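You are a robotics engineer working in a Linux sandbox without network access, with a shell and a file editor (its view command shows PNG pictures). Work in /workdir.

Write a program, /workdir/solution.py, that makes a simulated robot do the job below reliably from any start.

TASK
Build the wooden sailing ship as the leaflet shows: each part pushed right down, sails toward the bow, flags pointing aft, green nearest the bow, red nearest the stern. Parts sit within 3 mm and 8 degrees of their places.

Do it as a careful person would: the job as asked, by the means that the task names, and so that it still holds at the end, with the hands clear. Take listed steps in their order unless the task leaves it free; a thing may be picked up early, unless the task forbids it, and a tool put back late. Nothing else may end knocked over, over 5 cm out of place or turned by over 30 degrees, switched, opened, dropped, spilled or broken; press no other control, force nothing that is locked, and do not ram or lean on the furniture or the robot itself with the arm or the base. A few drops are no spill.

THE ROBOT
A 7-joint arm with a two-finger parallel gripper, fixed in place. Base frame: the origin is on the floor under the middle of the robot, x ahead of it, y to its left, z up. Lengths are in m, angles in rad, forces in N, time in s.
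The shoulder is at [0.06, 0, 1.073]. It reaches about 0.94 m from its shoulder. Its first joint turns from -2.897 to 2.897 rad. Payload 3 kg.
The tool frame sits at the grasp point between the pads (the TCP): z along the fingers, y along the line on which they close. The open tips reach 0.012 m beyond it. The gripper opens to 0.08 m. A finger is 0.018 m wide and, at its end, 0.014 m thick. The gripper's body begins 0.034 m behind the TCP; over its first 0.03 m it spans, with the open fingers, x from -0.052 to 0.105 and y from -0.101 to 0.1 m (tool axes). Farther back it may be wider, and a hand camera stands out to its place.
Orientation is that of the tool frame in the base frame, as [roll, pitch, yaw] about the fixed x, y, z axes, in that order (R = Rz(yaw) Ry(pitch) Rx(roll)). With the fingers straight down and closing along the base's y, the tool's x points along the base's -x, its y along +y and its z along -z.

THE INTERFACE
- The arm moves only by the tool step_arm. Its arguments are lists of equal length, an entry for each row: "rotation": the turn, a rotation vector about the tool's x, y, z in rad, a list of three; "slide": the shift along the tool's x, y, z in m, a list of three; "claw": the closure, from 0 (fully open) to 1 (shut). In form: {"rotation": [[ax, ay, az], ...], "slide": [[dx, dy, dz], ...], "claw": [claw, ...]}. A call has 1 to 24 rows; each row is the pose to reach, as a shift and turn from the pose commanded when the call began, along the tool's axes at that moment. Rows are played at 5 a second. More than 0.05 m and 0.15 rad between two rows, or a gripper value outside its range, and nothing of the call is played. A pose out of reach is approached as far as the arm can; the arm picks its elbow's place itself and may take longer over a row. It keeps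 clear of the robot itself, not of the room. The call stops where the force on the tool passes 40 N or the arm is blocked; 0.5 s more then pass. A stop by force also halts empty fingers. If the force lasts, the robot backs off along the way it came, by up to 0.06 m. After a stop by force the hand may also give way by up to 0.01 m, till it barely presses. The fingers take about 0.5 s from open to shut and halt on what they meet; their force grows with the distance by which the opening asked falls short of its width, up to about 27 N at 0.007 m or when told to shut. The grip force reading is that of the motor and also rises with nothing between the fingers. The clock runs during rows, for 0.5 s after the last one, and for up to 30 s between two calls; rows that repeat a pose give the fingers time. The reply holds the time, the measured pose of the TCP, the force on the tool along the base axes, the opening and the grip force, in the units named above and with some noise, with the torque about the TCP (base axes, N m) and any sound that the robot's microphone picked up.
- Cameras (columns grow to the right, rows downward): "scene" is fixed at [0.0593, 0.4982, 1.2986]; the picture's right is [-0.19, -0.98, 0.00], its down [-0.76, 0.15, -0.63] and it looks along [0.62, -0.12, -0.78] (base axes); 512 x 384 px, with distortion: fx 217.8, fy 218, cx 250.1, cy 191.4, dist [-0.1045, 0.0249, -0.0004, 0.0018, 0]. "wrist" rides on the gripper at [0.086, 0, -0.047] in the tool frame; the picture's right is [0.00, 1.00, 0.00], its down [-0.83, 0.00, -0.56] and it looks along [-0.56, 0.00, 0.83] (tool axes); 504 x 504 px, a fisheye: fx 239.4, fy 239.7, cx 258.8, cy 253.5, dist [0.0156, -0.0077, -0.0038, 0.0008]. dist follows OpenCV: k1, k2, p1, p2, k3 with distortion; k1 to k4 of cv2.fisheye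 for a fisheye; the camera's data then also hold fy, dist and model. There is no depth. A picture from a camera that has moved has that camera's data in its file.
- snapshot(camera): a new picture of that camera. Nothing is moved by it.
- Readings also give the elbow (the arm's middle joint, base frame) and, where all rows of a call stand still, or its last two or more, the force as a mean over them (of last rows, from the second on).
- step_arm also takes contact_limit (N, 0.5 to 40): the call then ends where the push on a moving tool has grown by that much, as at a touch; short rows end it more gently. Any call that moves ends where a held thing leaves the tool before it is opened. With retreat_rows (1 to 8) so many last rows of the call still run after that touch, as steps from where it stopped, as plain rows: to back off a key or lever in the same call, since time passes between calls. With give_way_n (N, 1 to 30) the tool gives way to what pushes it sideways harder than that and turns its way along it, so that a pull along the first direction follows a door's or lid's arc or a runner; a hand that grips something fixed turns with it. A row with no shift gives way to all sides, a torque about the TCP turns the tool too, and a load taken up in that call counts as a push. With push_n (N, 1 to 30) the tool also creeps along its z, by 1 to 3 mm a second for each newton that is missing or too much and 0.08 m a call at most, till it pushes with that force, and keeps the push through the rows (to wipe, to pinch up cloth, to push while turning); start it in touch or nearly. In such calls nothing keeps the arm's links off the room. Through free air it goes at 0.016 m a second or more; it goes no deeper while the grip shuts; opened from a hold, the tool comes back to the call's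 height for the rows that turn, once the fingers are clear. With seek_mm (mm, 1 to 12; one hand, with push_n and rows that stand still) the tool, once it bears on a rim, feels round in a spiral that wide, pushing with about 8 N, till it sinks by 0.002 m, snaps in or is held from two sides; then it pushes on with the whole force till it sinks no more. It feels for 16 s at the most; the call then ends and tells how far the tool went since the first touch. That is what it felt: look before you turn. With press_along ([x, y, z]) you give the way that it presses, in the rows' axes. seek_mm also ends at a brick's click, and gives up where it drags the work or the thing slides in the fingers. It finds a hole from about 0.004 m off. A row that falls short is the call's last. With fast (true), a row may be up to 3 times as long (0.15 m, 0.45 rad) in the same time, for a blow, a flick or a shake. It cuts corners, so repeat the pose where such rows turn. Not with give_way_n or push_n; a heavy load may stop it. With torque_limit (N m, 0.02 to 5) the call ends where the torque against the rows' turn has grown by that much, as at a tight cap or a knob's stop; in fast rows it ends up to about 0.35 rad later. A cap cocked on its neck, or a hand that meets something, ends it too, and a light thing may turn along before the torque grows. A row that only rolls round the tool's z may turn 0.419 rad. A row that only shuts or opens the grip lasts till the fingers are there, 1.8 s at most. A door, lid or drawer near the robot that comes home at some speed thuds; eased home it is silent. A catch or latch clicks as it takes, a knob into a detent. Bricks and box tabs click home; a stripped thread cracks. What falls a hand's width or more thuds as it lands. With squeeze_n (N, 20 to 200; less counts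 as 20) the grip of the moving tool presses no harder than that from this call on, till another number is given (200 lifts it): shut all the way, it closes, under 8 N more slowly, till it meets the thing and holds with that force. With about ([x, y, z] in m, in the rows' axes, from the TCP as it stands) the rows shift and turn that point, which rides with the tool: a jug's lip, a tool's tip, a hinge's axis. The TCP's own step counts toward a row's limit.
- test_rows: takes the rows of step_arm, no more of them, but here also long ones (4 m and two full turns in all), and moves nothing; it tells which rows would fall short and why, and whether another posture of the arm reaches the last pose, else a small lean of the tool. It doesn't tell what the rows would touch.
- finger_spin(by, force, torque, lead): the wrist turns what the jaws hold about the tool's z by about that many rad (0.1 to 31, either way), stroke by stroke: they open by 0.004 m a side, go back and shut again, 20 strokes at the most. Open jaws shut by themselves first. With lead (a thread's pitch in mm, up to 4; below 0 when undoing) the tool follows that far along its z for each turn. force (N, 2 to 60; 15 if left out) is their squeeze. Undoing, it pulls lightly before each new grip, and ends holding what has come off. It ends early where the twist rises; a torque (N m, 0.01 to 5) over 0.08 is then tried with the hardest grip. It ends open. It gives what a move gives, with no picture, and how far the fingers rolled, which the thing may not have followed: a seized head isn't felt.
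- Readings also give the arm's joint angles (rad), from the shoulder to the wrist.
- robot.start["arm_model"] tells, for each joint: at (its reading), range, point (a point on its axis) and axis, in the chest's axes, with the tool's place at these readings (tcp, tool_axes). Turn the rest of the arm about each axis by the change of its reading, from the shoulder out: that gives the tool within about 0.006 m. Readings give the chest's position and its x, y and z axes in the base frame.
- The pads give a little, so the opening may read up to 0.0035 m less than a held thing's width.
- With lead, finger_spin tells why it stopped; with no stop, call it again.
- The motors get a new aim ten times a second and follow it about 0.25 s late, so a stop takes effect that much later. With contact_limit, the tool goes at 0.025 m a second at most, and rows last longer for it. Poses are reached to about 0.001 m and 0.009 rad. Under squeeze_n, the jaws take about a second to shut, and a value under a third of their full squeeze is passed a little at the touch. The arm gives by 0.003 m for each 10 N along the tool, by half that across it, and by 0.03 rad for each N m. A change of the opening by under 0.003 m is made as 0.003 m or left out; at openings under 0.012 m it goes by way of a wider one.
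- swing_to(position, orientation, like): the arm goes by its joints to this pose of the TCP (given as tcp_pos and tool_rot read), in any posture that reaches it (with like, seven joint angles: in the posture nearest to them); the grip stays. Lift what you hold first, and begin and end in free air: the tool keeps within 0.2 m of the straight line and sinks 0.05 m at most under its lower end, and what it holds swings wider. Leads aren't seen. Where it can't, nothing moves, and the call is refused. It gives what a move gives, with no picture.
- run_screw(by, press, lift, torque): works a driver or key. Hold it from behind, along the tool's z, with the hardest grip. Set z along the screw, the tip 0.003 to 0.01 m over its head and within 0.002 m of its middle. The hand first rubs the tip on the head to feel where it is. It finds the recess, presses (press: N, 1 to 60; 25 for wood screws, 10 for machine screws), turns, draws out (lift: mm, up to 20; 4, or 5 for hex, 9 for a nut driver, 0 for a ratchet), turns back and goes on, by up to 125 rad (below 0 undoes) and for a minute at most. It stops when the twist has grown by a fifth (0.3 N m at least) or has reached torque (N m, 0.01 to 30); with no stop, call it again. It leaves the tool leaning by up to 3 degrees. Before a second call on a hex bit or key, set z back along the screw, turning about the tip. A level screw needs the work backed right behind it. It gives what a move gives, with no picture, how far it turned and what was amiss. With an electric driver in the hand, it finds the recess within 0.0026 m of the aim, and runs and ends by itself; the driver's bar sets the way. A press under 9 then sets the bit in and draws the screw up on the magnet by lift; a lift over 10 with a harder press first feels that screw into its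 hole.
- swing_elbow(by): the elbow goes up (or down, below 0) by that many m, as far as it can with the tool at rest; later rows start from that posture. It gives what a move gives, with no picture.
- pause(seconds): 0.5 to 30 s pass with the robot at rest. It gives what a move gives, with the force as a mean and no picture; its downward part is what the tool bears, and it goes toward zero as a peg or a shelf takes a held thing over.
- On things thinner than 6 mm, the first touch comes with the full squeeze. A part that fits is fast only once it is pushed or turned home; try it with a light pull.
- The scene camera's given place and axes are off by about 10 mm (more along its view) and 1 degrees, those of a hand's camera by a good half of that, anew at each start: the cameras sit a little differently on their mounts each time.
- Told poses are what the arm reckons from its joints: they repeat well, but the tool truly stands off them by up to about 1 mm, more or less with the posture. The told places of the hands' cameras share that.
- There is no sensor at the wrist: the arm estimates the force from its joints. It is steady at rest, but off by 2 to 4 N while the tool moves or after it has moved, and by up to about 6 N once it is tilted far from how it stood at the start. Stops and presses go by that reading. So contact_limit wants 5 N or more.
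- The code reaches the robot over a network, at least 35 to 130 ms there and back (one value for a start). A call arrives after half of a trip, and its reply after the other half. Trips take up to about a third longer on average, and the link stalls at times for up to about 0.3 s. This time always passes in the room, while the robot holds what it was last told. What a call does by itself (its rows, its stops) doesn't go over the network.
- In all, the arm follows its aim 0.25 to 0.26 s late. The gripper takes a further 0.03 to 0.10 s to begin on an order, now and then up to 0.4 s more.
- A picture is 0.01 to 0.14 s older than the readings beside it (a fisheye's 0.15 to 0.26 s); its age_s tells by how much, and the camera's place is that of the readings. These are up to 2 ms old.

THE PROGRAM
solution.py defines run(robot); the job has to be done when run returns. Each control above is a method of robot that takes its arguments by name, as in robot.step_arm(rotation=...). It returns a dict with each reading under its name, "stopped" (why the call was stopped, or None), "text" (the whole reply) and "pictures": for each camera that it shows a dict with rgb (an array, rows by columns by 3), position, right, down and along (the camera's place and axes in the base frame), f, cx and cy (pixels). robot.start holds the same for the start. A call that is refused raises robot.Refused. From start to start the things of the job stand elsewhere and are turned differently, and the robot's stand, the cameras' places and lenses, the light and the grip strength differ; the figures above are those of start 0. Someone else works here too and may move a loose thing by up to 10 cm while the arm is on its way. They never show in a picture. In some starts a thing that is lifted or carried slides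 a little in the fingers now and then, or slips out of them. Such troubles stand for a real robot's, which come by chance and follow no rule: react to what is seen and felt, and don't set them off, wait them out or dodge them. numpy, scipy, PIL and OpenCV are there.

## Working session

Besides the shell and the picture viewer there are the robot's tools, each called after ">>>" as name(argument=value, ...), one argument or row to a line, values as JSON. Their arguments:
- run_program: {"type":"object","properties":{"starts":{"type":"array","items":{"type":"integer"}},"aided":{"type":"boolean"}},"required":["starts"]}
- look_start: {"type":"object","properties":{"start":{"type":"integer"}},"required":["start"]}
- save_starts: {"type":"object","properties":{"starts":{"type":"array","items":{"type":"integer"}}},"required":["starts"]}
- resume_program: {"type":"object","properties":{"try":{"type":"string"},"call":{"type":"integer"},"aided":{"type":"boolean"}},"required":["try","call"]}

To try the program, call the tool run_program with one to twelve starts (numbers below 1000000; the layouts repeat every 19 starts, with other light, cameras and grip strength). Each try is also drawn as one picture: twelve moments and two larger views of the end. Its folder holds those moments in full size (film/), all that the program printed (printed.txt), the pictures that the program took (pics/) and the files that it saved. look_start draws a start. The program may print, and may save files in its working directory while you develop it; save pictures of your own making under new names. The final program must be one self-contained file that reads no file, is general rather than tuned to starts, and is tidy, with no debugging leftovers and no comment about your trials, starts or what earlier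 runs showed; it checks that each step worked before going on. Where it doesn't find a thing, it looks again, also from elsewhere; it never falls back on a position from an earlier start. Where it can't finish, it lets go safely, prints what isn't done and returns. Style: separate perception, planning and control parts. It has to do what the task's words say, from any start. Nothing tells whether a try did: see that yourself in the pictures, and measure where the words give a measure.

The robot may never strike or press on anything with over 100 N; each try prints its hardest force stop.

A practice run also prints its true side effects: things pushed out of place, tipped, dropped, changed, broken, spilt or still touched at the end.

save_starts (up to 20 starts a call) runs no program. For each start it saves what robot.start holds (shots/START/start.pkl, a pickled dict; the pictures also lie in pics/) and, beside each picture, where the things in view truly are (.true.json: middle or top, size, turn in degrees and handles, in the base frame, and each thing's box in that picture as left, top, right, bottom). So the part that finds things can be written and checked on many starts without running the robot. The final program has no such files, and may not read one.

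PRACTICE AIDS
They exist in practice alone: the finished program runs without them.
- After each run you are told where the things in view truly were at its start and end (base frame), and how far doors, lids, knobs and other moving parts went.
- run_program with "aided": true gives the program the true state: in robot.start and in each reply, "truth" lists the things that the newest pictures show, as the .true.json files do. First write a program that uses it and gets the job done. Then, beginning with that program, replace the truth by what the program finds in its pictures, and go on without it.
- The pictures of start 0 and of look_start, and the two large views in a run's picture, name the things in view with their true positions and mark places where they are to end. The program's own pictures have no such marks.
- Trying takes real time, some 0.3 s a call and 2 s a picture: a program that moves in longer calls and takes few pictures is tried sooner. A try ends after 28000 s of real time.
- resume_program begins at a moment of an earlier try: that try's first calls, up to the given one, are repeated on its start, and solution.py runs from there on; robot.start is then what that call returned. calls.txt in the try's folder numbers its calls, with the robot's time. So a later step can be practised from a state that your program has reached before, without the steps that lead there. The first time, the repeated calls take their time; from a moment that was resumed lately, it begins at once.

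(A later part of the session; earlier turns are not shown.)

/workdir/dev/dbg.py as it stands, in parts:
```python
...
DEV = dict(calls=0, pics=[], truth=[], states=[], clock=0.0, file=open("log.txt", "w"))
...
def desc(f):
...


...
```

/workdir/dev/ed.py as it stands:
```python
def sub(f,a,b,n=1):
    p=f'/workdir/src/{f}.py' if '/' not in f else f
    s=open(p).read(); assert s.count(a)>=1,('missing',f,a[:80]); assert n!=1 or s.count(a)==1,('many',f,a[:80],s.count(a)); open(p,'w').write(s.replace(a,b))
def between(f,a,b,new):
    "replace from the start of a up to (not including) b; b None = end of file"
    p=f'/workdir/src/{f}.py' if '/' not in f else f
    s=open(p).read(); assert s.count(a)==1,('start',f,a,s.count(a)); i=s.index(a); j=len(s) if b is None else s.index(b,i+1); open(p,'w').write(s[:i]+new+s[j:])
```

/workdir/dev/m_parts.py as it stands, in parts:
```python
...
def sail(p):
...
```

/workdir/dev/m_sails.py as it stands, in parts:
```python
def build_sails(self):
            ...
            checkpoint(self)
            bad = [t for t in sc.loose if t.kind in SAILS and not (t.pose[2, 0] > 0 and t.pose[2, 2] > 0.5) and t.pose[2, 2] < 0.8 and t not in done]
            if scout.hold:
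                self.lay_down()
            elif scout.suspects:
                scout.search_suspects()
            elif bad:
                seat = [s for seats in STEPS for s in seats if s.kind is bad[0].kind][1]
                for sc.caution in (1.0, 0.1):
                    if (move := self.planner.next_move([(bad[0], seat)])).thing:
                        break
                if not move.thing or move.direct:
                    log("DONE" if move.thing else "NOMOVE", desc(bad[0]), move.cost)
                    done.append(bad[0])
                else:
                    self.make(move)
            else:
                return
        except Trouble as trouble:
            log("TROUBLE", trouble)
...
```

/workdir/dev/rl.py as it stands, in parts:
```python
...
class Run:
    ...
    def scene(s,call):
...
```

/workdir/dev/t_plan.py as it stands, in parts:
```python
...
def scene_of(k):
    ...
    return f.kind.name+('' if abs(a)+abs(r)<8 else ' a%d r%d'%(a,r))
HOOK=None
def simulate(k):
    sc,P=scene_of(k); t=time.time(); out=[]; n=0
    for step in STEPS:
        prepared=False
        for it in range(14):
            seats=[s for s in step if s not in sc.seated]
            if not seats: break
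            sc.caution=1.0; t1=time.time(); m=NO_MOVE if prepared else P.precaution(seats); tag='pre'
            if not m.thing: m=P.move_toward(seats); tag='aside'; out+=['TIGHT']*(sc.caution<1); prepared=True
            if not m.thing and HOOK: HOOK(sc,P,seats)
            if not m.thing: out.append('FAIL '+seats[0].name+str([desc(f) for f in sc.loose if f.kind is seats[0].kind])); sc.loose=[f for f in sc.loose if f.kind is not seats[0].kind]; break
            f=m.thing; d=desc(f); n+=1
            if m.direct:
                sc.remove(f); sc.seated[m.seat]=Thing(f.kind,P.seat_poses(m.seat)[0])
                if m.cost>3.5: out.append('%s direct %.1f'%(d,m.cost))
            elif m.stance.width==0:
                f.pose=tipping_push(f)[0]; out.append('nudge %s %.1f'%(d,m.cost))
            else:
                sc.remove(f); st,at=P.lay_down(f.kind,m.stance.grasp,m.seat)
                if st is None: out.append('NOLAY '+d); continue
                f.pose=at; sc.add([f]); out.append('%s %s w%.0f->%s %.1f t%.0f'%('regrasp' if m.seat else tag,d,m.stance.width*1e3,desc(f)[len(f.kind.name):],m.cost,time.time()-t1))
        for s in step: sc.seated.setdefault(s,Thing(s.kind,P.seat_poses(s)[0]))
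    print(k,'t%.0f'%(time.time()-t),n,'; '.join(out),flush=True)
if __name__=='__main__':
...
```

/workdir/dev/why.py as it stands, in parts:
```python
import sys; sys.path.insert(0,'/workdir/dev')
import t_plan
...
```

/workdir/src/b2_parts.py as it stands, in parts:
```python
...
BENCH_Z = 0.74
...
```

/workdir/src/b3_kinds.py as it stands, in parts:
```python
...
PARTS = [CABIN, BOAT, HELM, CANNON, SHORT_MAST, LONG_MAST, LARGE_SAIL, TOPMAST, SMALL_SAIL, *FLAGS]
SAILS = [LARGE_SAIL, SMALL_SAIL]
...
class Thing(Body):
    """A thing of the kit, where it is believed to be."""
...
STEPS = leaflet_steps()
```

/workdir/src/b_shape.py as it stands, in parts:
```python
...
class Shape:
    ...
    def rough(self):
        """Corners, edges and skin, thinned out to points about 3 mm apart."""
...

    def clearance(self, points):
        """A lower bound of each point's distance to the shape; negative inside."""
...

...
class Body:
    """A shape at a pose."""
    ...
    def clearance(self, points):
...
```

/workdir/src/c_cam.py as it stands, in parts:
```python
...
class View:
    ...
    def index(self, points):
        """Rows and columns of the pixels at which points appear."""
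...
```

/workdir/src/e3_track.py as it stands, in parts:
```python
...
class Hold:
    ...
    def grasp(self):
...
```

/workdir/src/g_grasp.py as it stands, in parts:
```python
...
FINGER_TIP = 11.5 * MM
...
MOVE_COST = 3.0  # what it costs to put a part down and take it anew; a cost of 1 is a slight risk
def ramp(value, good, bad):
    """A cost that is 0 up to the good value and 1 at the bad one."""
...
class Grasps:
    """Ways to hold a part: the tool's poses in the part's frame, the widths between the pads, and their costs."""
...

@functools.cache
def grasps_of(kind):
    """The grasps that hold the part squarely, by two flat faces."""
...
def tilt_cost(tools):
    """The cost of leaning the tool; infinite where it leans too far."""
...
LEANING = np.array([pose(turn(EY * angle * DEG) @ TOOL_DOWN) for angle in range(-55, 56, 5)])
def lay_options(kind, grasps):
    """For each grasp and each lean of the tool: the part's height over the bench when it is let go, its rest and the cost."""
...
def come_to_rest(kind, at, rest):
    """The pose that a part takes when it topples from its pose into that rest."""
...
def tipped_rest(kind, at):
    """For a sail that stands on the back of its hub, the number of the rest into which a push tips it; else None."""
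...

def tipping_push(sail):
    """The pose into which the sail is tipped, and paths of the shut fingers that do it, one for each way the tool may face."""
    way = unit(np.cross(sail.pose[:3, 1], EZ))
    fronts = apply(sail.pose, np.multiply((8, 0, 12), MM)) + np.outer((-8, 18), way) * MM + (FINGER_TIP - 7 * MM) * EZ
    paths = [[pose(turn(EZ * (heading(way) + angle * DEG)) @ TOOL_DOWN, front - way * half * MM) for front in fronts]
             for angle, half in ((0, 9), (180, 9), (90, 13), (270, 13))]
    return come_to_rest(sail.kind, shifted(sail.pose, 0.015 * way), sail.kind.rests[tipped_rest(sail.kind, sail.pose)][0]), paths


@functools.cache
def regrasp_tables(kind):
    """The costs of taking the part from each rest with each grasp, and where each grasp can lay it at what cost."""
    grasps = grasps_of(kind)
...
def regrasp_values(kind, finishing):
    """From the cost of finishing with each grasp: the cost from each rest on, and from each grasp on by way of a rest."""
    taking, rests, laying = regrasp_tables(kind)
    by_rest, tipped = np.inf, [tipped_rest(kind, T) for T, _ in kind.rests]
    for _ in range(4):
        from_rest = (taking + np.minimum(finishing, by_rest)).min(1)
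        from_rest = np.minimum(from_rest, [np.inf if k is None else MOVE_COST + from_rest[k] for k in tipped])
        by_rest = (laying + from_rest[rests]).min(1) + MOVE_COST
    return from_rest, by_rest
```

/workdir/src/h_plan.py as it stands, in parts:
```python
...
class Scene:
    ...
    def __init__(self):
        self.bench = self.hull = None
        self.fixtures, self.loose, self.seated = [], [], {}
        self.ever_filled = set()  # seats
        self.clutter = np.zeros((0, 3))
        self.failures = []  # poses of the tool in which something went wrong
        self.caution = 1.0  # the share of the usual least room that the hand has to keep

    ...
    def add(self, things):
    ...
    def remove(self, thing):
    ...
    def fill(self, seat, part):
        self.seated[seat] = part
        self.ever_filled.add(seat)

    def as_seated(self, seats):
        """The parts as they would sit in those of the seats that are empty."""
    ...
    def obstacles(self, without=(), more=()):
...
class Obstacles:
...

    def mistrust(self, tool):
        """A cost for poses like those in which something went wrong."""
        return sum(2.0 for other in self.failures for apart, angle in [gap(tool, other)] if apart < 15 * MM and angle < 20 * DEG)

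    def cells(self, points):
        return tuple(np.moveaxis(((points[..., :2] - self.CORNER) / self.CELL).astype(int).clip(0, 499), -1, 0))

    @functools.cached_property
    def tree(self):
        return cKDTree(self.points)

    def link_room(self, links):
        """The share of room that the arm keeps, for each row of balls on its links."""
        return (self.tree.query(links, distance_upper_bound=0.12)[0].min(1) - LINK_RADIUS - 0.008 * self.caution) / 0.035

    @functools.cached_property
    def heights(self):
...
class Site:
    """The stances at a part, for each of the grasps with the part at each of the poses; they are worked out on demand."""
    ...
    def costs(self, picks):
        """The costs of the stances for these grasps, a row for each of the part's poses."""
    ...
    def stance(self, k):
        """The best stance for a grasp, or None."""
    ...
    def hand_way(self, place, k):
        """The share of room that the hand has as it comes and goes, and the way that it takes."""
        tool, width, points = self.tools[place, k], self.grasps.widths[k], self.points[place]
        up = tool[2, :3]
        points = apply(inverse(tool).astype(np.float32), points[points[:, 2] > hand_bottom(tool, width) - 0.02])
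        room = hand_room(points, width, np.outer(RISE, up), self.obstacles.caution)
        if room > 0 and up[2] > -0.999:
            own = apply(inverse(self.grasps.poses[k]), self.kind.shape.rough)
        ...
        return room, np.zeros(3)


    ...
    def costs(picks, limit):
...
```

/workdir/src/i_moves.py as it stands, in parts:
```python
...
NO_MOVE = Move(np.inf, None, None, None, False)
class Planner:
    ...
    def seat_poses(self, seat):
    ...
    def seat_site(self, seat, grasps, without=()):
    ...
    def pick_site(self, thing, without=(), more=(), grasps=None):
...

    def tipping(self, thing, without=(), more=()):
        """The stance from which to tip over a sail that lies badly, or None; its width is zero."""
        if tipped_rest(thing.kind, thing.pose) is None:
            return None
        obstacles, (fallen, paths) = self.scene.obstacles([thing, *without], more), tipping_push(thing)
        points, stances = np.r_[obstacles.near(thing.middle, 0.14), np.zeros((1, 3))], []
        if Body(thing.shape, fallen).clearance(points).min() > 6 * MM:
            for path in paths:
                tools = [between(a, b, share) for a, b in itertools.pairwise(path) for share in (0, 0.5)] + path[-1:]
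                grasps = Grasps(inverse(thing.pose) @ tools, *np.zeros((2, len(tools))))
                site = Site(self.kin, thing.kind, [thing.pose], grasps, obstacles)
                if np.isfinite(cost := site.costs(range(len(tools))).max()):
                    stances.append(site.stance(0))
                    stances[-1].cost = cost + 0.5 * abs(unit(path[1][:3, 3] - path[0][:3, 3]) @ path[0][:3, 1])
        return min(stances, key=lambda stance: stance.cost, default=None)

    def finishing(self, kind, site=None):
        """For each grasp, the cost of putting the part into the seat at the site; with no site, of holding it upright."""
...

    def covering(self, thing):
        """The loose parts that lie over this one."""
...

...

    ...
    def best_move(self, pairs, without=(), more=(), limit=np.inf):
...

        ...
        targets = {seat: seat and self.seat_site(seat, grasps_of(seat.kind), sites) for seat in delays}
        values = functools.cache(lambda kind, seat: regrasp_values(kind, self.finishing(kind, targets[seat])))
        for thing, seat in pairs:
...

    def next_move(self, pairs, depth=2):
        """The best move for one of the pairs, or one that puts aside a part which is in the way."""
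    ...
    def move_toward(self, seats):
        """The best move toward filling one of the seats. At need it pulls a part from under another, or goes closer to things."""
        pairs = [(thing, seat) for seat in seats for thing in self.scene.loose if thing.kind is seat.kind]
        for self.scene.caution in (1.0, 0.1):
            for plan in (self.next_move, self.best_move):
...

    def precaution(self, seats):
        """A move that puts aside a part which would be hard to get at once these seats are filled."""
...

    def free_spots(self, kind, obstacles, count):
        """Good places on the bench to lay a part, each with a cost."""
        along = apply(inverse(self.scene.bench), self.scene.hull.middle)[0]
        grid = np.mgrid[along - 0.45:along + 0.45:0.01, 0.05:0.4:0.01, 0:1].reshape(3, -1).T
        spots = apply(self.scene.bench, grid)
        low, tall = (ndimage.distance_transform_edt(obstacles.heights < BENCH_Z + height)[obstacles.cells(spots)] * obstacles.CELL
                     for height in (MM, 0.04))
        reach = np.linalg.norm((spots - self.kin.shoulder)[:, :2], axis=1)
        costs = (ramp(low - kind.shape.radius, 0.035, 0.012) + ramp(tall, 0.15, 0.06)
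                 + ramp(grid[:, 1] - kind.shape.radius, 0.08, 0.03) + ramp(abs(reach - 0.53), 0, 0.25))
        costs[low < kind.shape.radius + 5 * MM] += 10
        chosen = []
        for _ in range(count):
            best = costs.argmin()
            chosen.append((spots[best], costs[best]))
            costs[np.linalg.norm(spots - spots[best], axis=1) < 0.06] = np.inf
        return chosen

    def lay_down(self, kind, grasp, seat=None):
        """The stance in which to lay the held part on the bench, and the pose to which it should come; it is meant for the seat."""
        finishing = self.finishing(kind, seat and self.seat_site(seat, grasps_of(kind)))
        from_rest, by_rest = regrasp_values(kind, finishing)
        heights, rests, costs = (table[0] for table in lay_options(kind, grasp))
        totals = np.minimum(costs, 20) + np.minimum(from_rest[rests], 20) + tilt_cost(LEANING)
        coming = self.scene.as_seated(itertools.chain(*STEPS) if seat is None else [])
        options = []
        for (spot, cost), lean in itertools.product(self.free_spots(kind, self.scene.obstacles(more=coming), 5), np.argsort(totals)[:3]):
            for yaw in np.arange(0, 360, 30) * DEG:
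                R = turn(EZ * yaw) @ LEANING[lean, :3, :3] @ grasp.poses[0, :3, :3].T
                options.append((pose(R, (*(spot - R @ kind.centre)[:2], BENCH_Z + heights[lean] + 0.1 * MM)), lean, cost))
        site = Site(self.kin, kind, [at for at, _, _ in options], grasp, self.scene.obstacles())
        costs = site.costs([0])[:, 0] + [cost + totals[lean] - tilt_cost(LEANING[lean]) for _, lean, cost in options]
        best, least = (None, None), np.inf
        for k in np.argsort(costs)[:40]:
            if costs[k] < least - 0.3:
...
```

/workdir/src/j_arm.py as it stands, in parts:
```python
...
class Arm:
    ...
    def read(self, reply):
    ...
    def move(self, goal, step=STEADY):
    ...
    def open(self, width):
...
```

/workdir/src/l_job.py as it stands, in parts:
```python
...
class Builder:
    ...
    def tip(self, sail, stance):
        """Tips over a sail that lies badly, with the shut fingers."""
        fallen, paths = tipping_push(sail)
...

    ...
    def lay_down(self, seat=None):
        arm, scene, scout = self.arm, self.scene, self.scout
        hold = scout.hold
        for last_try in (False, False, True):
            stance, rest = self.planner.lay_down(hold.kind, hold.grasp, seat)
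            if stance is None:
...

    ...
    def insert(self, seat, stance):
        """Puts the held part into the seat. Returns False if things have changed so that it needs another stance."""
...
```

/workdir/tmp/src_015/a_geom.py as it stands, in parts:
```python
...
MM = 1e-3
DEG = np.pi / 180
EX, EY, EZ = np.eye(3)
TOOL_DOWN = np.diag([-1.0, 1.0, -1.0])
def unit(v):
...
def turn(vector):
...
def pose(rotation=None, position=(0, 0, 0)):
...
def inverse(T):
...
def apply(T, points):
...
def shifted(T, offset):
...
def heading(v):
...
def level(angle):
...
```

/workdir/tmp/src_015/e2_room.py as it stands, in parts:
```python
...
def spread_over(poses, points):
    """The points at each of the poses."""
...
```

```bash
cd /workdir; export OMP_NUM_THREADS=1; python - <<'E'
import sys; sys.path.insert(0,'dev')
from ed import *
sub('g_grasp','''    paths = [[pose(turn(EZ * (heading(way) + angle * DEG)) @ TOOL_DOWN, front - way * half * MM) for front in fronts]
             for angle, half in ((0, 9), (180, 9), (90, 13), (270, 13))]
''','''    paths = [[pose(turn(EZ * (heading(way) + angle)) @ TOOL_DOWN, front - way * (np.abs(level(angle)) @ (9, 13, 0)) * MM)
              for front in fronts] for angle in np.arange(0, 360, 22.5) * DEG]
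''')
between('i_moves','    def tipping(self','    def finishing','''    def tipping(self, thing, without=(), more=()):
        """The stance from which to tip over a sail that stands on its back, or None; its width is zero."""
        if tipped_rest(thing.kind, thing.pose) is None:
            return None
        obstacles, (fallen, paths) = self.scene.obstacles([thing, *without], more), tipping_push(thing)
        frail = self.scene.obstacles([thing, *without, *self.scene.fixtures], more).points
        stances = []
        for path in paths if Body(thing.shape, fallen).clearance(frail).min() > 6 * MM else ():
            grasps = Grasps(inverse(thing.pose) @ path, *np.zeros((2, len(path))))
            site = Site(self.kin, thing.kind, [thing.pose], grasps, obstacles)
            if np.isfinite(cost := site.costs(range(len(path))).max()):
                stances.append(site.stance(0))
                stances[-1].cost = cost + 0.5 * abs(unit(path[1][:3, 3] - path[0][:3, 3]) @ path[0][:3, 1])
        return min(stances, key=lambda stance: stance.cost, default=None)

''')
sub('l_job','"""Tips over a sail that lies badly, with the shut fingers."""','"""Tips over a sail that stands on its back, with the shut fingers."""')
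E
cat > tmp/q8.py <<'E'
import sys; sys.path.insert(0,'/workdir/dev')
from why import *
for k in eval(sys.argv[1]):
    sc,P=scene_of(k)
    f=[t for t in sc.loose if t.kind in SAILS and t.pose[2,0]>0.75 and t.pose[2,2]<.35][0]
    sc.loose=[t for t in sc.loose if t is f or PARTS.index(t.kind)>PARTS.index(f.kind)]
    fallen,paths=tipping_push(f)
    for sc.caution in (1,0.1):
        t=time.time(); s=P.tipping(f); print(k,s and s.cost,time.time()-t,[round(float(min(s.hand_way(0,i)[0] for i in (0,1))),1) for path in paths for s in [P.pick_site(f,grasps=Grasps(inverse(f.pose)@np.array(path),*np.zeros((2,2))))]])
E
python tmp/q8.py "[9,16,5,7]"
```

```text
9 None 0.05697131156921387 [-0.9, -1.4, -1.4, -1.1, -0.9, -0.9, -0.9, -0.9, -0.9, -1.4, -1.4, -1.1, -0.9, -0.9, -0.9, -0.9]
9 None 0.015970468521118164 [-0.4, -0.7, -0.7, -0.6, -0.4, -0.4, -0.4, -0.4, -0.4, -0.7, -0.7, -0.6, -0.4, -0.4, -0.4, -0.4]
16 1.7189808667946926 0.40117907524108887 [0.1, -1.2, -1.5, -2.4, -1.6, -1.4, 0.2, 0.2, 0.1, -1.2, -1.5, -2.4, -1.6, -1.4, 0.1, 0.1]
16 0.7880756439019315 0.5805361270904541 [0.4, -0.6, -0.6, -1.1, -0.6, -0.5, 0.5, 0.5, 0.4, -0.6, -0.6, -1.1, -0.6, -0.5, 0.3, 0.3]
5 0.10833340968355169 0.5758616924285889 [1.0, 0.4, 0.3, 1.0, 1.0, 0.1, 0.1, 0.7, 1.0, 0.4, 0.3, 1.0, 1.0, 0.1, 0.1, 0.7]
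5 1.5035512196047871e-05 0.5823664665222168 [1.0, 0.6, 0.5, 1.0, 1.0, 0.3, 0.3, 0.8, 1.0, 0.6, 0.5, 1.0, 1.0, 0.3, 0.3, 0.8]
7 0.37885654017553216 0.5766491889953613 [0.4, 0.2, 0.9, -0.1, 0.5, 1.0, 0.5, 0.2, 0.4, 0.2, 0.9, -0.1, 0.5, 1.0, 0.5, -0.2]
7 0.3672337108127821 0.7397472858428955 [0.5, 0.4, 0.9, 0.2, 0.6, 1.0, 0.6, 0.4, 0.5, 0.4, 0.9, 0.2, 0.6, 1.0, 0.6, 0.1]
```

```bash
cd /workdir; export OMP_NUM_THREADS=1; python - <<'E'
import sys; sys.path.insert(0,'dev')
from ed import *
between('g_grasp','def tipping_push(sail):','@functools.cache\ndef regrasp_tables','''def tipping_push(sail):
    """The pose into which the sail is tipped, and paths of the shut fingers that do it, for the ways the tool may face and lean."""
    way, paths = unit(np.cross(sail.pose[:3, 1], EZ)), []
    spot = apply(sail.pose, np.multiply((8, 0, 12), MM)) - 7 * MM * EZ
    for lean, angle in itertools.product((0, 25 * DEG), np.arange(0, 360, 30) * DEG):
        R = turn(np.cross(EZ, way) * lean) @ turn(EZ * (heading(way) + angle)) @ TOOL_DOWN
        front = FINGER_TIP * R[:, 2] + way * (np.abs(level(angle)) @ (9, 13, 0)) * MM
        paths.append([pose(R, spot - front + way * step * MM) for step in (-8, 18)])
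    return come_to_rest(sail.kind, shifted(sail.pose, 0.015 * way), sail.kind.rests[tipped_rest(sail.kind, sail.pose)][0]), paths


''')
sub('h_plan','if room > 0 and up[2] > -0.999:','if room > 0 and width > 0 and up[2] > -0.999:')
E
python tmp/q8.py "[9,16,5,7]";  (timeout 550 python dev/t_plan.py "[2,5,7,9]" > tmp/p1.txt 2>&1 &) ; timeout 550 python dev/t_plan.py "[12,15,16,17]" > tmp/p2.txt 2>&1; sleep 5; cat tmp/p1.txt tmp/p2.txt | cut -c1-700
```

```text
9 None 0.056945085525512695 [-0.9, -1.4, -1.4, -0.9, -0.9, -0.9, -0.9, -1.4, -1.4, -0.9, -0.9, -0.9, -1.8, -2.9, -2.5, -1.0, -1.5, -1.5, -1.8, -2.9, -2.5, 0.3, 0.4, -0.8]
9 None 0.016562938690185547 [-0.4, -0.7, -0.7, -0.4, -0.4, -0.4, -0.4, -0.7, -0.7, -0.4, -0.4, -0.4, -1.1, -1.9, -1.6, -0.5, -0.9, -0.9, -1.1, -1.9, -1.6, 0.5, 0.6, -0.3]
16 1.777639150609892 0.47513866424560547 [0.1, -1.2, -2.6, -1.6, -0.9, 0.2, 0.1, -1.2, -2.6, -1.6, -0.9, 0.1, -0.9, -1.1, -1.4, -2.5, -1.9, -0.6, -1.1, -0.3, -1.4, -2.5, -1.9, -0.6]
16 0.8467339277171307 0.5298576354980469 [0.4, -0.6, -1.2, -0.6, -0.2, 0.5, 0.4, -0.6, -1.2, -0.6, -0.2, 0.3, -0.4, -0.5, -0.5, -1.5, -1.1, -0.2, -0.6, 0.1, -0.5, -1.5, -1.1, -0.2]
5 0.10833340968355169 0.7140827178955078 [1.0, 0.6, 1.0, 1.0, 0.1, 0.1, 1.0, 0.6, 1.0, 1.0, 0.1, 0.1, 0.3, -0.0, 0.1, 0.0, -2.4, -2.0, 0.3, -1.6, -0.0, 0.0, -2.4, -2.0]
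5 1.5035512196047871e-05 0.7373926639556885 [1.0, 0.7, 1.0, 1.0, 0.3, 0.3, 1.0, 0.7, 1.0, 1.0, 0.3, 0.3, 0.5, 0.2, 0.3, 0.3, -1.5, -1.2, 0.5, -0.9, 0.2, 0.3, -1.5, -1.2]
7 0.24999999999038458 0.7683145999908447 [0.4, 1.0, -0.2, 0.5, 1.0, 0.2, 0.4, 1.0, -0.2, 0.5, 1.0, -0.4, 0.3, 1.0, -1.0, -2.6, -0.9, -0.5, -1.2, -0.9, -1.0, -2.6, -0.9, 0.6]
7 0.24999999999038458 0.7632236480712891 [0.5, 1.0, 0.1, 0.6, 1.0, 0.4, 0.5, 1.0, 0.1, 0.6, 1.0, -0.1, 0.5, 1.0, -0.5, -1.7, -0.4, -0.1, -0.6, -0.4, -0.5, -1.7, -0.4, 0.7]
2 t64 26 regrasp lifeboat w63-> 4.7 t11; regrasp helm w11-> 4.4 t4; regrasp small sail a178 r0 w18-> a152 r0 13.0 t11; regrasp small sail a152 r0 w18-> a89 r0 8.2 t8; small sail a89 r0 direct 5.1; regrasp small sail a-179 r0 w42-> a-89 r-32 15.8 t5; nudge small sail a-89 r-32 4.9; yellow flag direct 3.7
5 t54 22 helm direct 5.8; regrasp lifeboat w39-> 5.0 t6; nudge small sail a-90 r32 5.1; yellow flag direct 4.7; green flag direct 6.8
7 t92 25 regrasp cannon w16-> 9.0 t13; regrasp large sail a-51 r0 w18-> a-49 r0 8.2 t6; nudge small sail a-90 r-32 5.2; regrasp small sail a-27 r0 w19-> a-42 r0 11.3 t8; yellow flag direct 4.1; regrasp red flag w31-> 6.7 t9
9 t58 25 regrasp helm w23-> 5.4 t7; regrasp large sail a-51 r0 w18-> a-49 r0 7.4 t10; regrasp large sail a-90 r0 w20-> a-89 r0 17.6 t5; nudge large sail a-89 r0 5.2; regrasp large sail a-49 r0 w18-> a-49 r0 5.8 t10; small sail a-26 r0 direct 3.8; green flag direct 4.8
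12 t69 26 aside large sail w18-> a-49 r0 6.9 t5; regrasp cannon w31-> 5.0 t8; regrasp cannon w24-> 7.1 t10; regrasp large sail a179 r0 w27-> a152 r0 17.8 t6; regrasp large sail a152 r0 w18-> a89 r0 9.7 t8; large sail a89 r0 direct 6.4; small sail a-43 r0 direct 3.9; regrasp small sail a-42 r0 w18-> a-42 r0 7.6 t8
15 t127 30 regrasp helm w25-> 5.1 t7; pre topmast w8-> 10.3 t35; pre red flag w27-> 6.7 t25; regrasp cannon w32-> 5.3 t4; regrasp large sail a-179 r0 w21-> a152 r0 13.0 t4; regrasp large sail a152 r0 w18-> a89 r0 8.5 t8; large sail a89 r0 direct 5.0; regrasp small sail a-42 r0 w29-> a-42 r0 8.6 t7; regrasp small sail a-179 r0 w18-> a152 r0 11.6 t7; regrasp small sail a152 r0 w18-> a89 r0 7.7 t5; regrasp green flag w15-> 5.5 t3
16 t85 24 pre topmast w8-> 14.3 t19; nudge small sail a-90 r0 8.5; large sail a-51 r0 direct 4.2; regrasp small sail a-42 r0 w18-> a-42 r0 6.9 t6; regrasp red flag w30-> 5.9 t7
17 t112 27 NOLAY large sail; regrasp cannon w35-> 4.8 t5; regrasp cannon w27-> 5.7 t6; pre topmast w8-> 4.1 t43; regrasp large sail a-51 r0 w19-> a-49 r0 15.9 t7; large sail a-49 r0 direct 3.6; TIGHT; FAIL large sail at the stern[]; regrasp small sail a-178 r0 w18-> a152 r0 12.4 t7; regrasp small sail a152 r0 w18-> a89 r0 7.7 t9; regrasp green flag w27-> 5.3 t8
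```

```bash
cd /workdir; export OMP_NUM_THREADS=1; python - <<'E'
import sys; sys.path.insert(0,'dev')
from ed import *
sub('i_moves','''        frail = self.scene.obstacles([thing, *without, *self.scene.fixtures], more).points
        stances = []
        for path in paths if Body(thing.shape, fallen).clearance(frail).min() > 6 * MM else ():
''','''        fallen, stances = Body(thing.shape, fallen), []
        others = [other for other in self.scene.loose if other is not thing and other not in without]
        if apply(inverse(self.scene.bench), fallen.middle)[1] < 0.02 or any(fallen.clearance(other.skin).min() < 6 * MM for other in others):
            return None
        for path in paths:
''')
E
grep -n "def skin" -A3 src/b_shape.py | tail -5; cat > tmp/q9.py <<'E'
import sys; sys.path.insert(0,'/workdir/dev')
from why import *
sc,P=scene_of(17); seats=STEPS[0]
for step in STEPS[:3]:
    m=P.precaution(step)
    if not m.thing: m=P.move_toward(step)
    print(desc(m.thing),m.cost,m.seat,m.direct,m.stance.width,m.stance.grasp.poses[0].round(3))
    if not m.direct:
        h,r,c=(t[0] for t in lay_options(m.thing.kind,m.stance.grasp)); print(c.round(1),r)
        sc.remove(m.thing); print(P.lay_down(m.thing.kind,m.stance.grasp,m.seat)); break
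    sc.remove(m.thing); sc.seated[m.seat]=Thing(m.thing.kind,P.seat_poses(m.seat)[0])
E
python tmp/q9.py; python tmp/q8.py "[9,16]" | cut -c1-50
```

```text
--
170:    def skin(self):
171-        return apply(self.pose, self.shape.skin_points)
172-
173-    @property
cabin 0.10351199885766052 <common.Seat object at 0x7f47221082f0> True 0.0596 [[-0.    -1.     0.     0.   ]
 [-1.    -0.    -0.    -0.002]
 [ 0.    -0.    -1.     0.027]
 [ 0.     0.     0.     1.   ]]
helm 0.6199408344746258 <common.Seat object at 0x7f4722532350> True 0.0157 [[-0.    -1.     0.     0.   ]
 [-1.    -0.    -0.     0.   ]
 [ 0.    -0.    -1.     0.016]
 [ 0.     0.     0.     1.   ]]
cannon 4.762654859858309 <common.Seat object at 0x7f4722532a50> False 0.03530060669955153 [[-0.545 -0.838  0.     0.   ]
 [-0.838  0.545  0.     0.   ]
 [ 0.     0.    -1.     0.015]
 [ 0.     0.     0.     1.   ]]
[ inf  inf  inf  8.4  2.2  1.6  1.3  1.   0.8  0.6  0.3  0.1  0.3  0.6
  0.9  1.1  1.4  1.8  2.1  7.6  8.6 12.5 13.2] [6 0 8 8 8 8 8 8 8 8 8 8 8 8 8 8 8 8 8 8 8 8 3]
(<common.Stance object at 0x7f4736192c50>, array([[ 8.91223705e-01,  4.53564005e-01, -1.28291131e-06,
         3.93357566e-01],
       [-4.53564005e-01,  8.91223705e-01, -2.52083711e-06,
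         3.55375486e-01],
       [-1.93857672e-22,  2.82851218e-06,  1.00000000e+00,
         7.40000000e-01],
       [ 0.00000000e+00,  0.00000000e+00,  0.00000000e+00,
         1.00000000e+00]]))
9 None 0.293349027633667 [-0.9, -1.4, -1.4, -0.9, 
9 2.5369814859088193 0.3348729610443115 [-0.4, -0.
16 1.777639150609892 0.49735379219055176 [0.1, -1.
16 0.8467339277171307 0.5791192054748535 [0.4, -0.
```

```bash
cd /workdir; export OMP_NUM_THREADS=1; python - <<'E'
import sys; sys.path.insert(0,'dev')
from ed import *
between('i_moves','        for self.scene.caution in (1.0, 0.1):','    def precaution','''        best, caution = NO_MOVE, 1.0
        for plan, self.scene.caution, risk in ((self.next_move, 1.0, 0), (self.next_move, 0.1, 6), (self.best_move, 1.0, 15), (self.best_move, 0.1, 20)):
            if best.cost > risk + 2 * MOVE_COST and (move := plan(pairs)).cost + risk < best.cost:
                best, caution = move._replace(cost=move.cost + risk), self.scene.caution
        self.scene.caution = caution
        return best

''')
sub('/workdir/dev/t_plan.py',"if st is None: out.append('NOLAY '+d); continue","if st is None:\n                    out.append('NOLAY '+d)\n                    if HOOK2: HOOK2(sc,P,m)\n                    continue")
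sub('/workdir/dev/t_plan.py',"HOOK=None","HOOK=HOOK2=None")
E
cat > tmp/q9.py <<'E'
import sys; sys.path.insert(0,'/workdir/dev')
from why import *
def hook(sc,P,m):
    print(desc(m.thing),m.cost,m.seat,m.direct,m.stance.width,m.stance.grasp.poses[0].round(3))
    h,r,c=(t[0] for t in lay_options(m.thing.kind,m.stance.grasp)); print(c.round(1),r)
    print(regrasp_values(m.thing.kind,P.finishing(m.thing.kind))[0].round(1))
    print(P.free_spots(m.thing.kind,sc.obstacles(more=sc.as_seated(itertools.chain(*STEPS))),5))
    raise SystemExit
t_plan.HOOK2=hook
simulate(17)
E
python tmp/q9.py
```

```text
large sail 6.347157769582426 None False 0.0178 [[ 0.988 -0.    -0.156 -0.005]
 [-0.    -1.     0.     0.   ]
 [-0.156 -0.    -0.988  0.016]
 [ 0.     0.     0.     1.   ]]
[ inf  inf  inf  inf  inf  inf  inf 18.3 13.6  9.4  3.   2.8  2.6  2.4
  2.1  1.9  1.7  1.5  1.3  1.2  1.5  1.9  2.9] [10 10 10 10 10 10 10  9  9  9  9  9  9  9  9  9  9  9  9  9  9  9  9]
[ 4.   4.   4.   4.  10.2  inf 10.2  7.9  inf  1.   2.6  3.1  7.1]
[(array([0.78184112, 0.26314873, 0.74      ]), np.float64(1.3233305771012747)), (array([0.71066066, 0.44681512, 0.74      ]), np.float64(3.037260854236778)), (array([0.71854519, 0.12863618, 0.74      ]), np.float64(13.184760110057443)), (array([0.74661244, 0.21356103, 0.74      ]), np.float64(13.51190325510064)), (array([0.73225342, 0.29837741, 0.74      ]), np.float64(14.367297242020495))]
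```

```bash
cd /workdir; export OMP_NUM_THREADS=1; python - <<'E'
import sys; sys.path.insert(0,'dev')
from ed import *
between('i_moves','    def free_spots(','        best, least = (None, None), np.inf','''    def free_spots(self, kind, obstacles, count):
        """Good places on the bench to lay a part, each with a cost."""
        along = apply(inverse(self.scene.bench), self.scene.hull.middle)[0]
        grid = np.mgrid[along - 0.45:along + 0.45:0.01, 0.05:0.4:0.01, 0:1].reshape(3, -1).T
        spots = apply(self.scene.bench, grid)
        low, tall = (obstacles.floor_plan(height)[obstacles.cells(spots)] for height in (MM, 0.04))
        reach = np.linalg.norm((spots - self.kin.shoulder)[:, :2], axis=1)
        costs = ramp(tall, 0.15, 0.06) + ramp(grid[:, 1] - kind.shape.radius, 0.08, 0.03) + ramp(abs(reach - 0.53), 0, 0.25)
        ranks, chosen = costs + ramp(low - 0.7 * kind.shape.radius, 0.04, 0.015), []
        for _ in range(count):
            best = ranks.argmin()
            chosen.append((spots[best], costs[best]))
            ranks[np.linalg.norm(spots - spots[best], axis=1) < 0.06] = np.inf
        return chosen

    def lay_down(self, kind, grasp, seat=None):
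        """The stance in which to lay the held part on the bench, and the pose to which it should come; it is meant for the seat."""
        finishing = self.finishing(kind, seat and self.seat_site(seat, grasps_of(kind)))
        from_rest, by_rest = regrasp_values(kind, finishing)
        heights, rests, costs = (table[0] for table in lay_options(kind, grasp))
        totals = np.minimum(costs, 20) + np.minimum(from_rest[rests], 20)
        leans = {*np.argsort(totals)[:2], *(np.argmin(totals + weight * tilt_cost(LEANING)) for weight in (1, 3, 10, 1000))}
        coming = self.scene.as_seated(itertools.chain(*STEPS) if seat is None else [])
        crowd = self.scene.obstacles(more=coming)
        floor_plan, options = crowd.floor_plan(MM), []
        for (spot, cost), lean, yaw in itertools.product(self.free_spots(kind, crowd, 6), leans, np.arange(0, 360, 30) * DEG):
            R = turn(EZ * yaw) @ LEANING[lean, :3, :3] @ grasp.poses[0, :3, :3].T
            at = pose(R, (*(spot - R @ kind.centre)[:2], BENCH_Z + heights[lean] + 0.1 * MM))
            poses = np.array([at, come_to_rest(kind, at, kind.rests[rests[lean]][0])])
            room = floor_plan[crowd.cells(spread_over(poses, kind.shape.rough[::6]))].min()
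            options.append((at, lean, cost + ramp(room, 0.035, 0.016) + 20 * (room < 8 * MM)))
        site = Site(self.kin, kind, [at for at, _, _ in options], grasp, self.scene.obstacles())
        costs = site.costs([0])[:, 0] + [cost + totals[lean] - tilt_cost(LEANING[lean]) for _, lean, cost in options]
''')
sub('h_plan','''    @functools.cached_property
    def skyline(self):''','''    def floor_plan(self, height):
        """For each cell, how far it is to anything that stands higher than this."""
        return ndimage.distance_transform_edt(self.heights < BENCH_Z + height) * self.CELL

    @functools.cached_property
    def skyline(self):''')
E
grep -n "def spread_over" -A4 src/a_geom.py; (timeout 570 python dev/t_plan.py "[2,1,7,9]" > tmp/p1.txt 2>&1 &) ; timeout 570 python dev/t_plan.py "[12,15,17]" > tmp/p2.txt 2>&1; sleep 5; cat tmp/p1.txt tmp/p2.txt | cut -c1-700
```

```text
2 t64 26 regrasp lifeboat w63-> 4.7 t13; regrasp helm w11-> 4.4 t4; regrasp small sail a178 r0 w18-> a89 r0 13.0 t11; regrasp small sail a89 r0 w18-> a90 r0 6.9 t4; small sail a90 r0 direct 3.7; regrasp small sail a-179 r0 w42-> a-89 r-32 15.8 t7; nudge small sail a-89 r-32 5.3; small sail a-42 r0 direct 3.8; yellow flag direct 3.7
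1 t66 24 regrasp helm w23-> 6.9 t14; regrasp large sail a-165 r8 w18-> a179 r-2 16.8 t10; regrasp large sail a179 r-2 w20-> a89 r0 11.1 t10; large sail a89 r0 direct 5.0; regrasp small sail a-43 r0 w18-> a-42 r0 6.0 t6
7 t117 25 regrasp cannon w16-> 9.0 t15; regrasp large sail a-51 r0 w18-> a-49 r0 8.2 t16; nudge small sail a-90 r-32 5.2; regrasp small sail a-27 r0 w19-> a-42 r0 11.3 t9; yellow flag direct 4.1; regrasp red flag w31-> 6.7 t11
9 t66 24 regrasp helm w23-> 5.4 t10; regrasp large sail a-51 r0 w18-> a-49 r0 7.4 t10; TIGHT; nudge large sail a-90 r0 13.2; TIGHT; regrasp large sail a-49 r0 w30-> a-49 r0 15.8 t12; small sail a-26 r0 direct 3.8; green flag direct 4.8
12 t189 35 aside large sail w18-> a-49 r0 6.9 t5; regrasp cannon w31-> 5.0 t9; regrasp cannon w24-> 7.1 t11; regrasp large sail a179 r0 w27-> a152 r0 17.8 t10; regrasp large sail a152 r0 w18-> a89 r0 9.8 t11; regrasp large sail a89 r0 w18-> a89 r0 8.4 t11; regrasp large sail a89 r0 w18-> a89 r0 8.4 t10; regrasp large sail a89 r0 w18-> a89 r0 8.4 t11; regrasp large sail a89 r0 w18-> a89 r0 8.4 t11; regrasp large sail a89 r0 w18-> a89 r0 8.4 t11; regrasp large sail a89 r0 w18-> a89 r0 8.4 t9; regrasp large sail a89 r0 w18-> a89 r0 8.4 t11; regrasp large sail a89 r0 w18-> a89 r0 8.4 t9; regrasp large sail a89 r0 w18-> a89 r0 8.4 t9; regrasp large sail a89 r0 w18-> a89 r0 8.4 t10; topmast direct
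15 t154 29 regrasp helm w25-> 5.1 t9; pre topmast w8-> 10.3 t43; pre red flag w27-> 6.7 t33; regrasp cannon w32-> 5.3 t5; regrasp large sail a-179 r0 w21-> a152 r0 13.0 t8; regrasp large sail a152 r0 w18-> a89 r0 8.4 t9; large sail a89 r0 direct 3.9; regrasp small sail a-42 r0 w29-> a-42 r0 8.6 t8; regrasp small sail a-179 r0 w18-> a89 r0 11.6 t6; small sail a89 r0 direct 6.1; regrasp green flag w15-> 5.5 t4
17 t139 28 aside large sail w18-> a-49 r0 6.3 t12; regrasp cannon w35-> 4.8 t5; regrasp cannon w27-> 5.7 t6; pre topmast w8-> 4.1 t43; large sail a-49 r0 direct 4.3; TIGHT; regrasp large sail a-51 r0 w18-> a-49 r0 15.0 t19; large sail a-49 r0 direct 5.6; regrasp small sail a-178 r0 w18-> a152 r0 12.4 t10; regrasp small sail a152 r0 w18-> a89 r0 7.7 t12; regrasp green flag w27-> 5.3 t9
```

```bash
cd /workdir; export OMP_NUM_THREADS=1; python - <<'E'
import sys; sys.path.insert(0,'dev')
from ed import *
sub('h_plan','''        self.caution = 1.0  #''','''        self.detours = collections.Counter()  # how often a part of each kind was put down since one was seated
        self.caution = 1.0  #''')
sub('h_plan','''        self.ever_filled.add(seat)
''','''        self.ever_filled.add(seat)
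        self.detours[part.kind] = 0
''')
sub('i_moves','''    def covering(self, thing):''','''    def values(self, kind, finishing):
        """The regrasp values; each detour that was made already makes a further one look dearer."""
        from_rest, by_rest = regrasp_values(kind, finishing)
        return from_rest, by_rest + self.scene.detours[kind]

    def covering(self, thing):''')
sub('i_moves','values = functools.cache(lambda kind, seat: regrasp_values(kind, self.finishing(kind, targets[seat])))','values = functools.cache(lambda kind, seat: self.values(kind, self.finishing(kind, targets[seat])))')
sub('i_moves','''        from_rest, by_rest = regrasp_values(kind, finishing)
        heights''','''        from_rest, by_rest = self.values(kind, finishing)
        heights''')
sub('i_moves',".min(1) + MOVE_COST\n                weigh",".min(1) + MOVE_COST + self.scene.detours[thing.kind]\n                weigh")
sub('l_job','''        hold = scout.hold
        for last_try in (False, False, True):''','''        hold = scout.hold
        scene.detours[hold.kind] += seat is not None
        for last_try in (False, False, True):''')
sub('/workdir/dev/t_plan.py',"sc.remove(f); st,at=P.lay_down","sc.remove(f); sc.detours[f.kind]+=m.seat is not None; st,at=P.lay_down")
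sub('/workdir/dev/t_plan.py',"sc.seated[m.seat]=Thing(f.kind,P.seat_poses(m.seat)[0])","sc.fill(m.seat,Thing(f.kind,P.seat_poses(m.seat)[0]))")
s=open('dev/m_sails.py').read()
s=s.replace('''                for sc.caution in (1.0, 0.1):
                    if (move := self.planner.next_move([(bad[0], seat)])).thing:
                        break
''','''                loose, sc.loose = sc.loose, Only(sc.loose, bad[0])
                move = self.planner.move_toward([seat], bad[0])
                sc.loose = loose
''').replace("                loose, sc.loose = sc.loose, Only(sc.loose, bad[0])\n","").replace("                sc.loose = loose\n","").replace("self.planner.move_toward([seat], bad[0])","self.planner.move_toward([seat]) if not DEV.update(only=bad[0]) else None")
open('dev/m_sails.py','w').write(s)
sub('i_moves','''        best, caution = NO_MOVE, 1.0
''','''        pairs = [pair for pair in pairs if globals().get("DEV", {}).get("only", pair[0]) is pair[0]]  #DBG
        best, caution = NO_MOVE, 1.0
''')
E
timeout 570 python dev/t_plan.py "[12]" | cut -c1-700; MODE=sails LIMIT=22 python dev/build.py
```

```text
12 t125 35 aside large sail w18-> a-49 r0 6.9 t5; regrasp cannon w31-> 5.0 t9; regrasp cannon w24-> 7.1 t10; regrasp large sail a179 r0 w27-> a152 r0 17.8 t16; regrasp large sail a152 r0 w18-> a89 r0 10.8 t8; aside yellow flag w15-> 8.4 t6; aside yellow flag w15-> 8.4 t4; aside yellow flag w15-> 8.4 t4; aside yellow flag w15-> 8.4 t3; aside yellow flag w15-> 8.4 t5; aside yellow flag w15-> 8.4 t4; aside yellow flag w15-> 8.4 t4; aside yellow flag w15-> 8.4 t4; aside yellow flag w15-> 8.4 t5; aside yellow flag w15-> 8.4 t4; topmast direct 15.2; small sail a-43 r0 direct 3.9; regrasp small sail a-42 r0 w18-> a-42 r0 7.6 t9
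2864 lines
```

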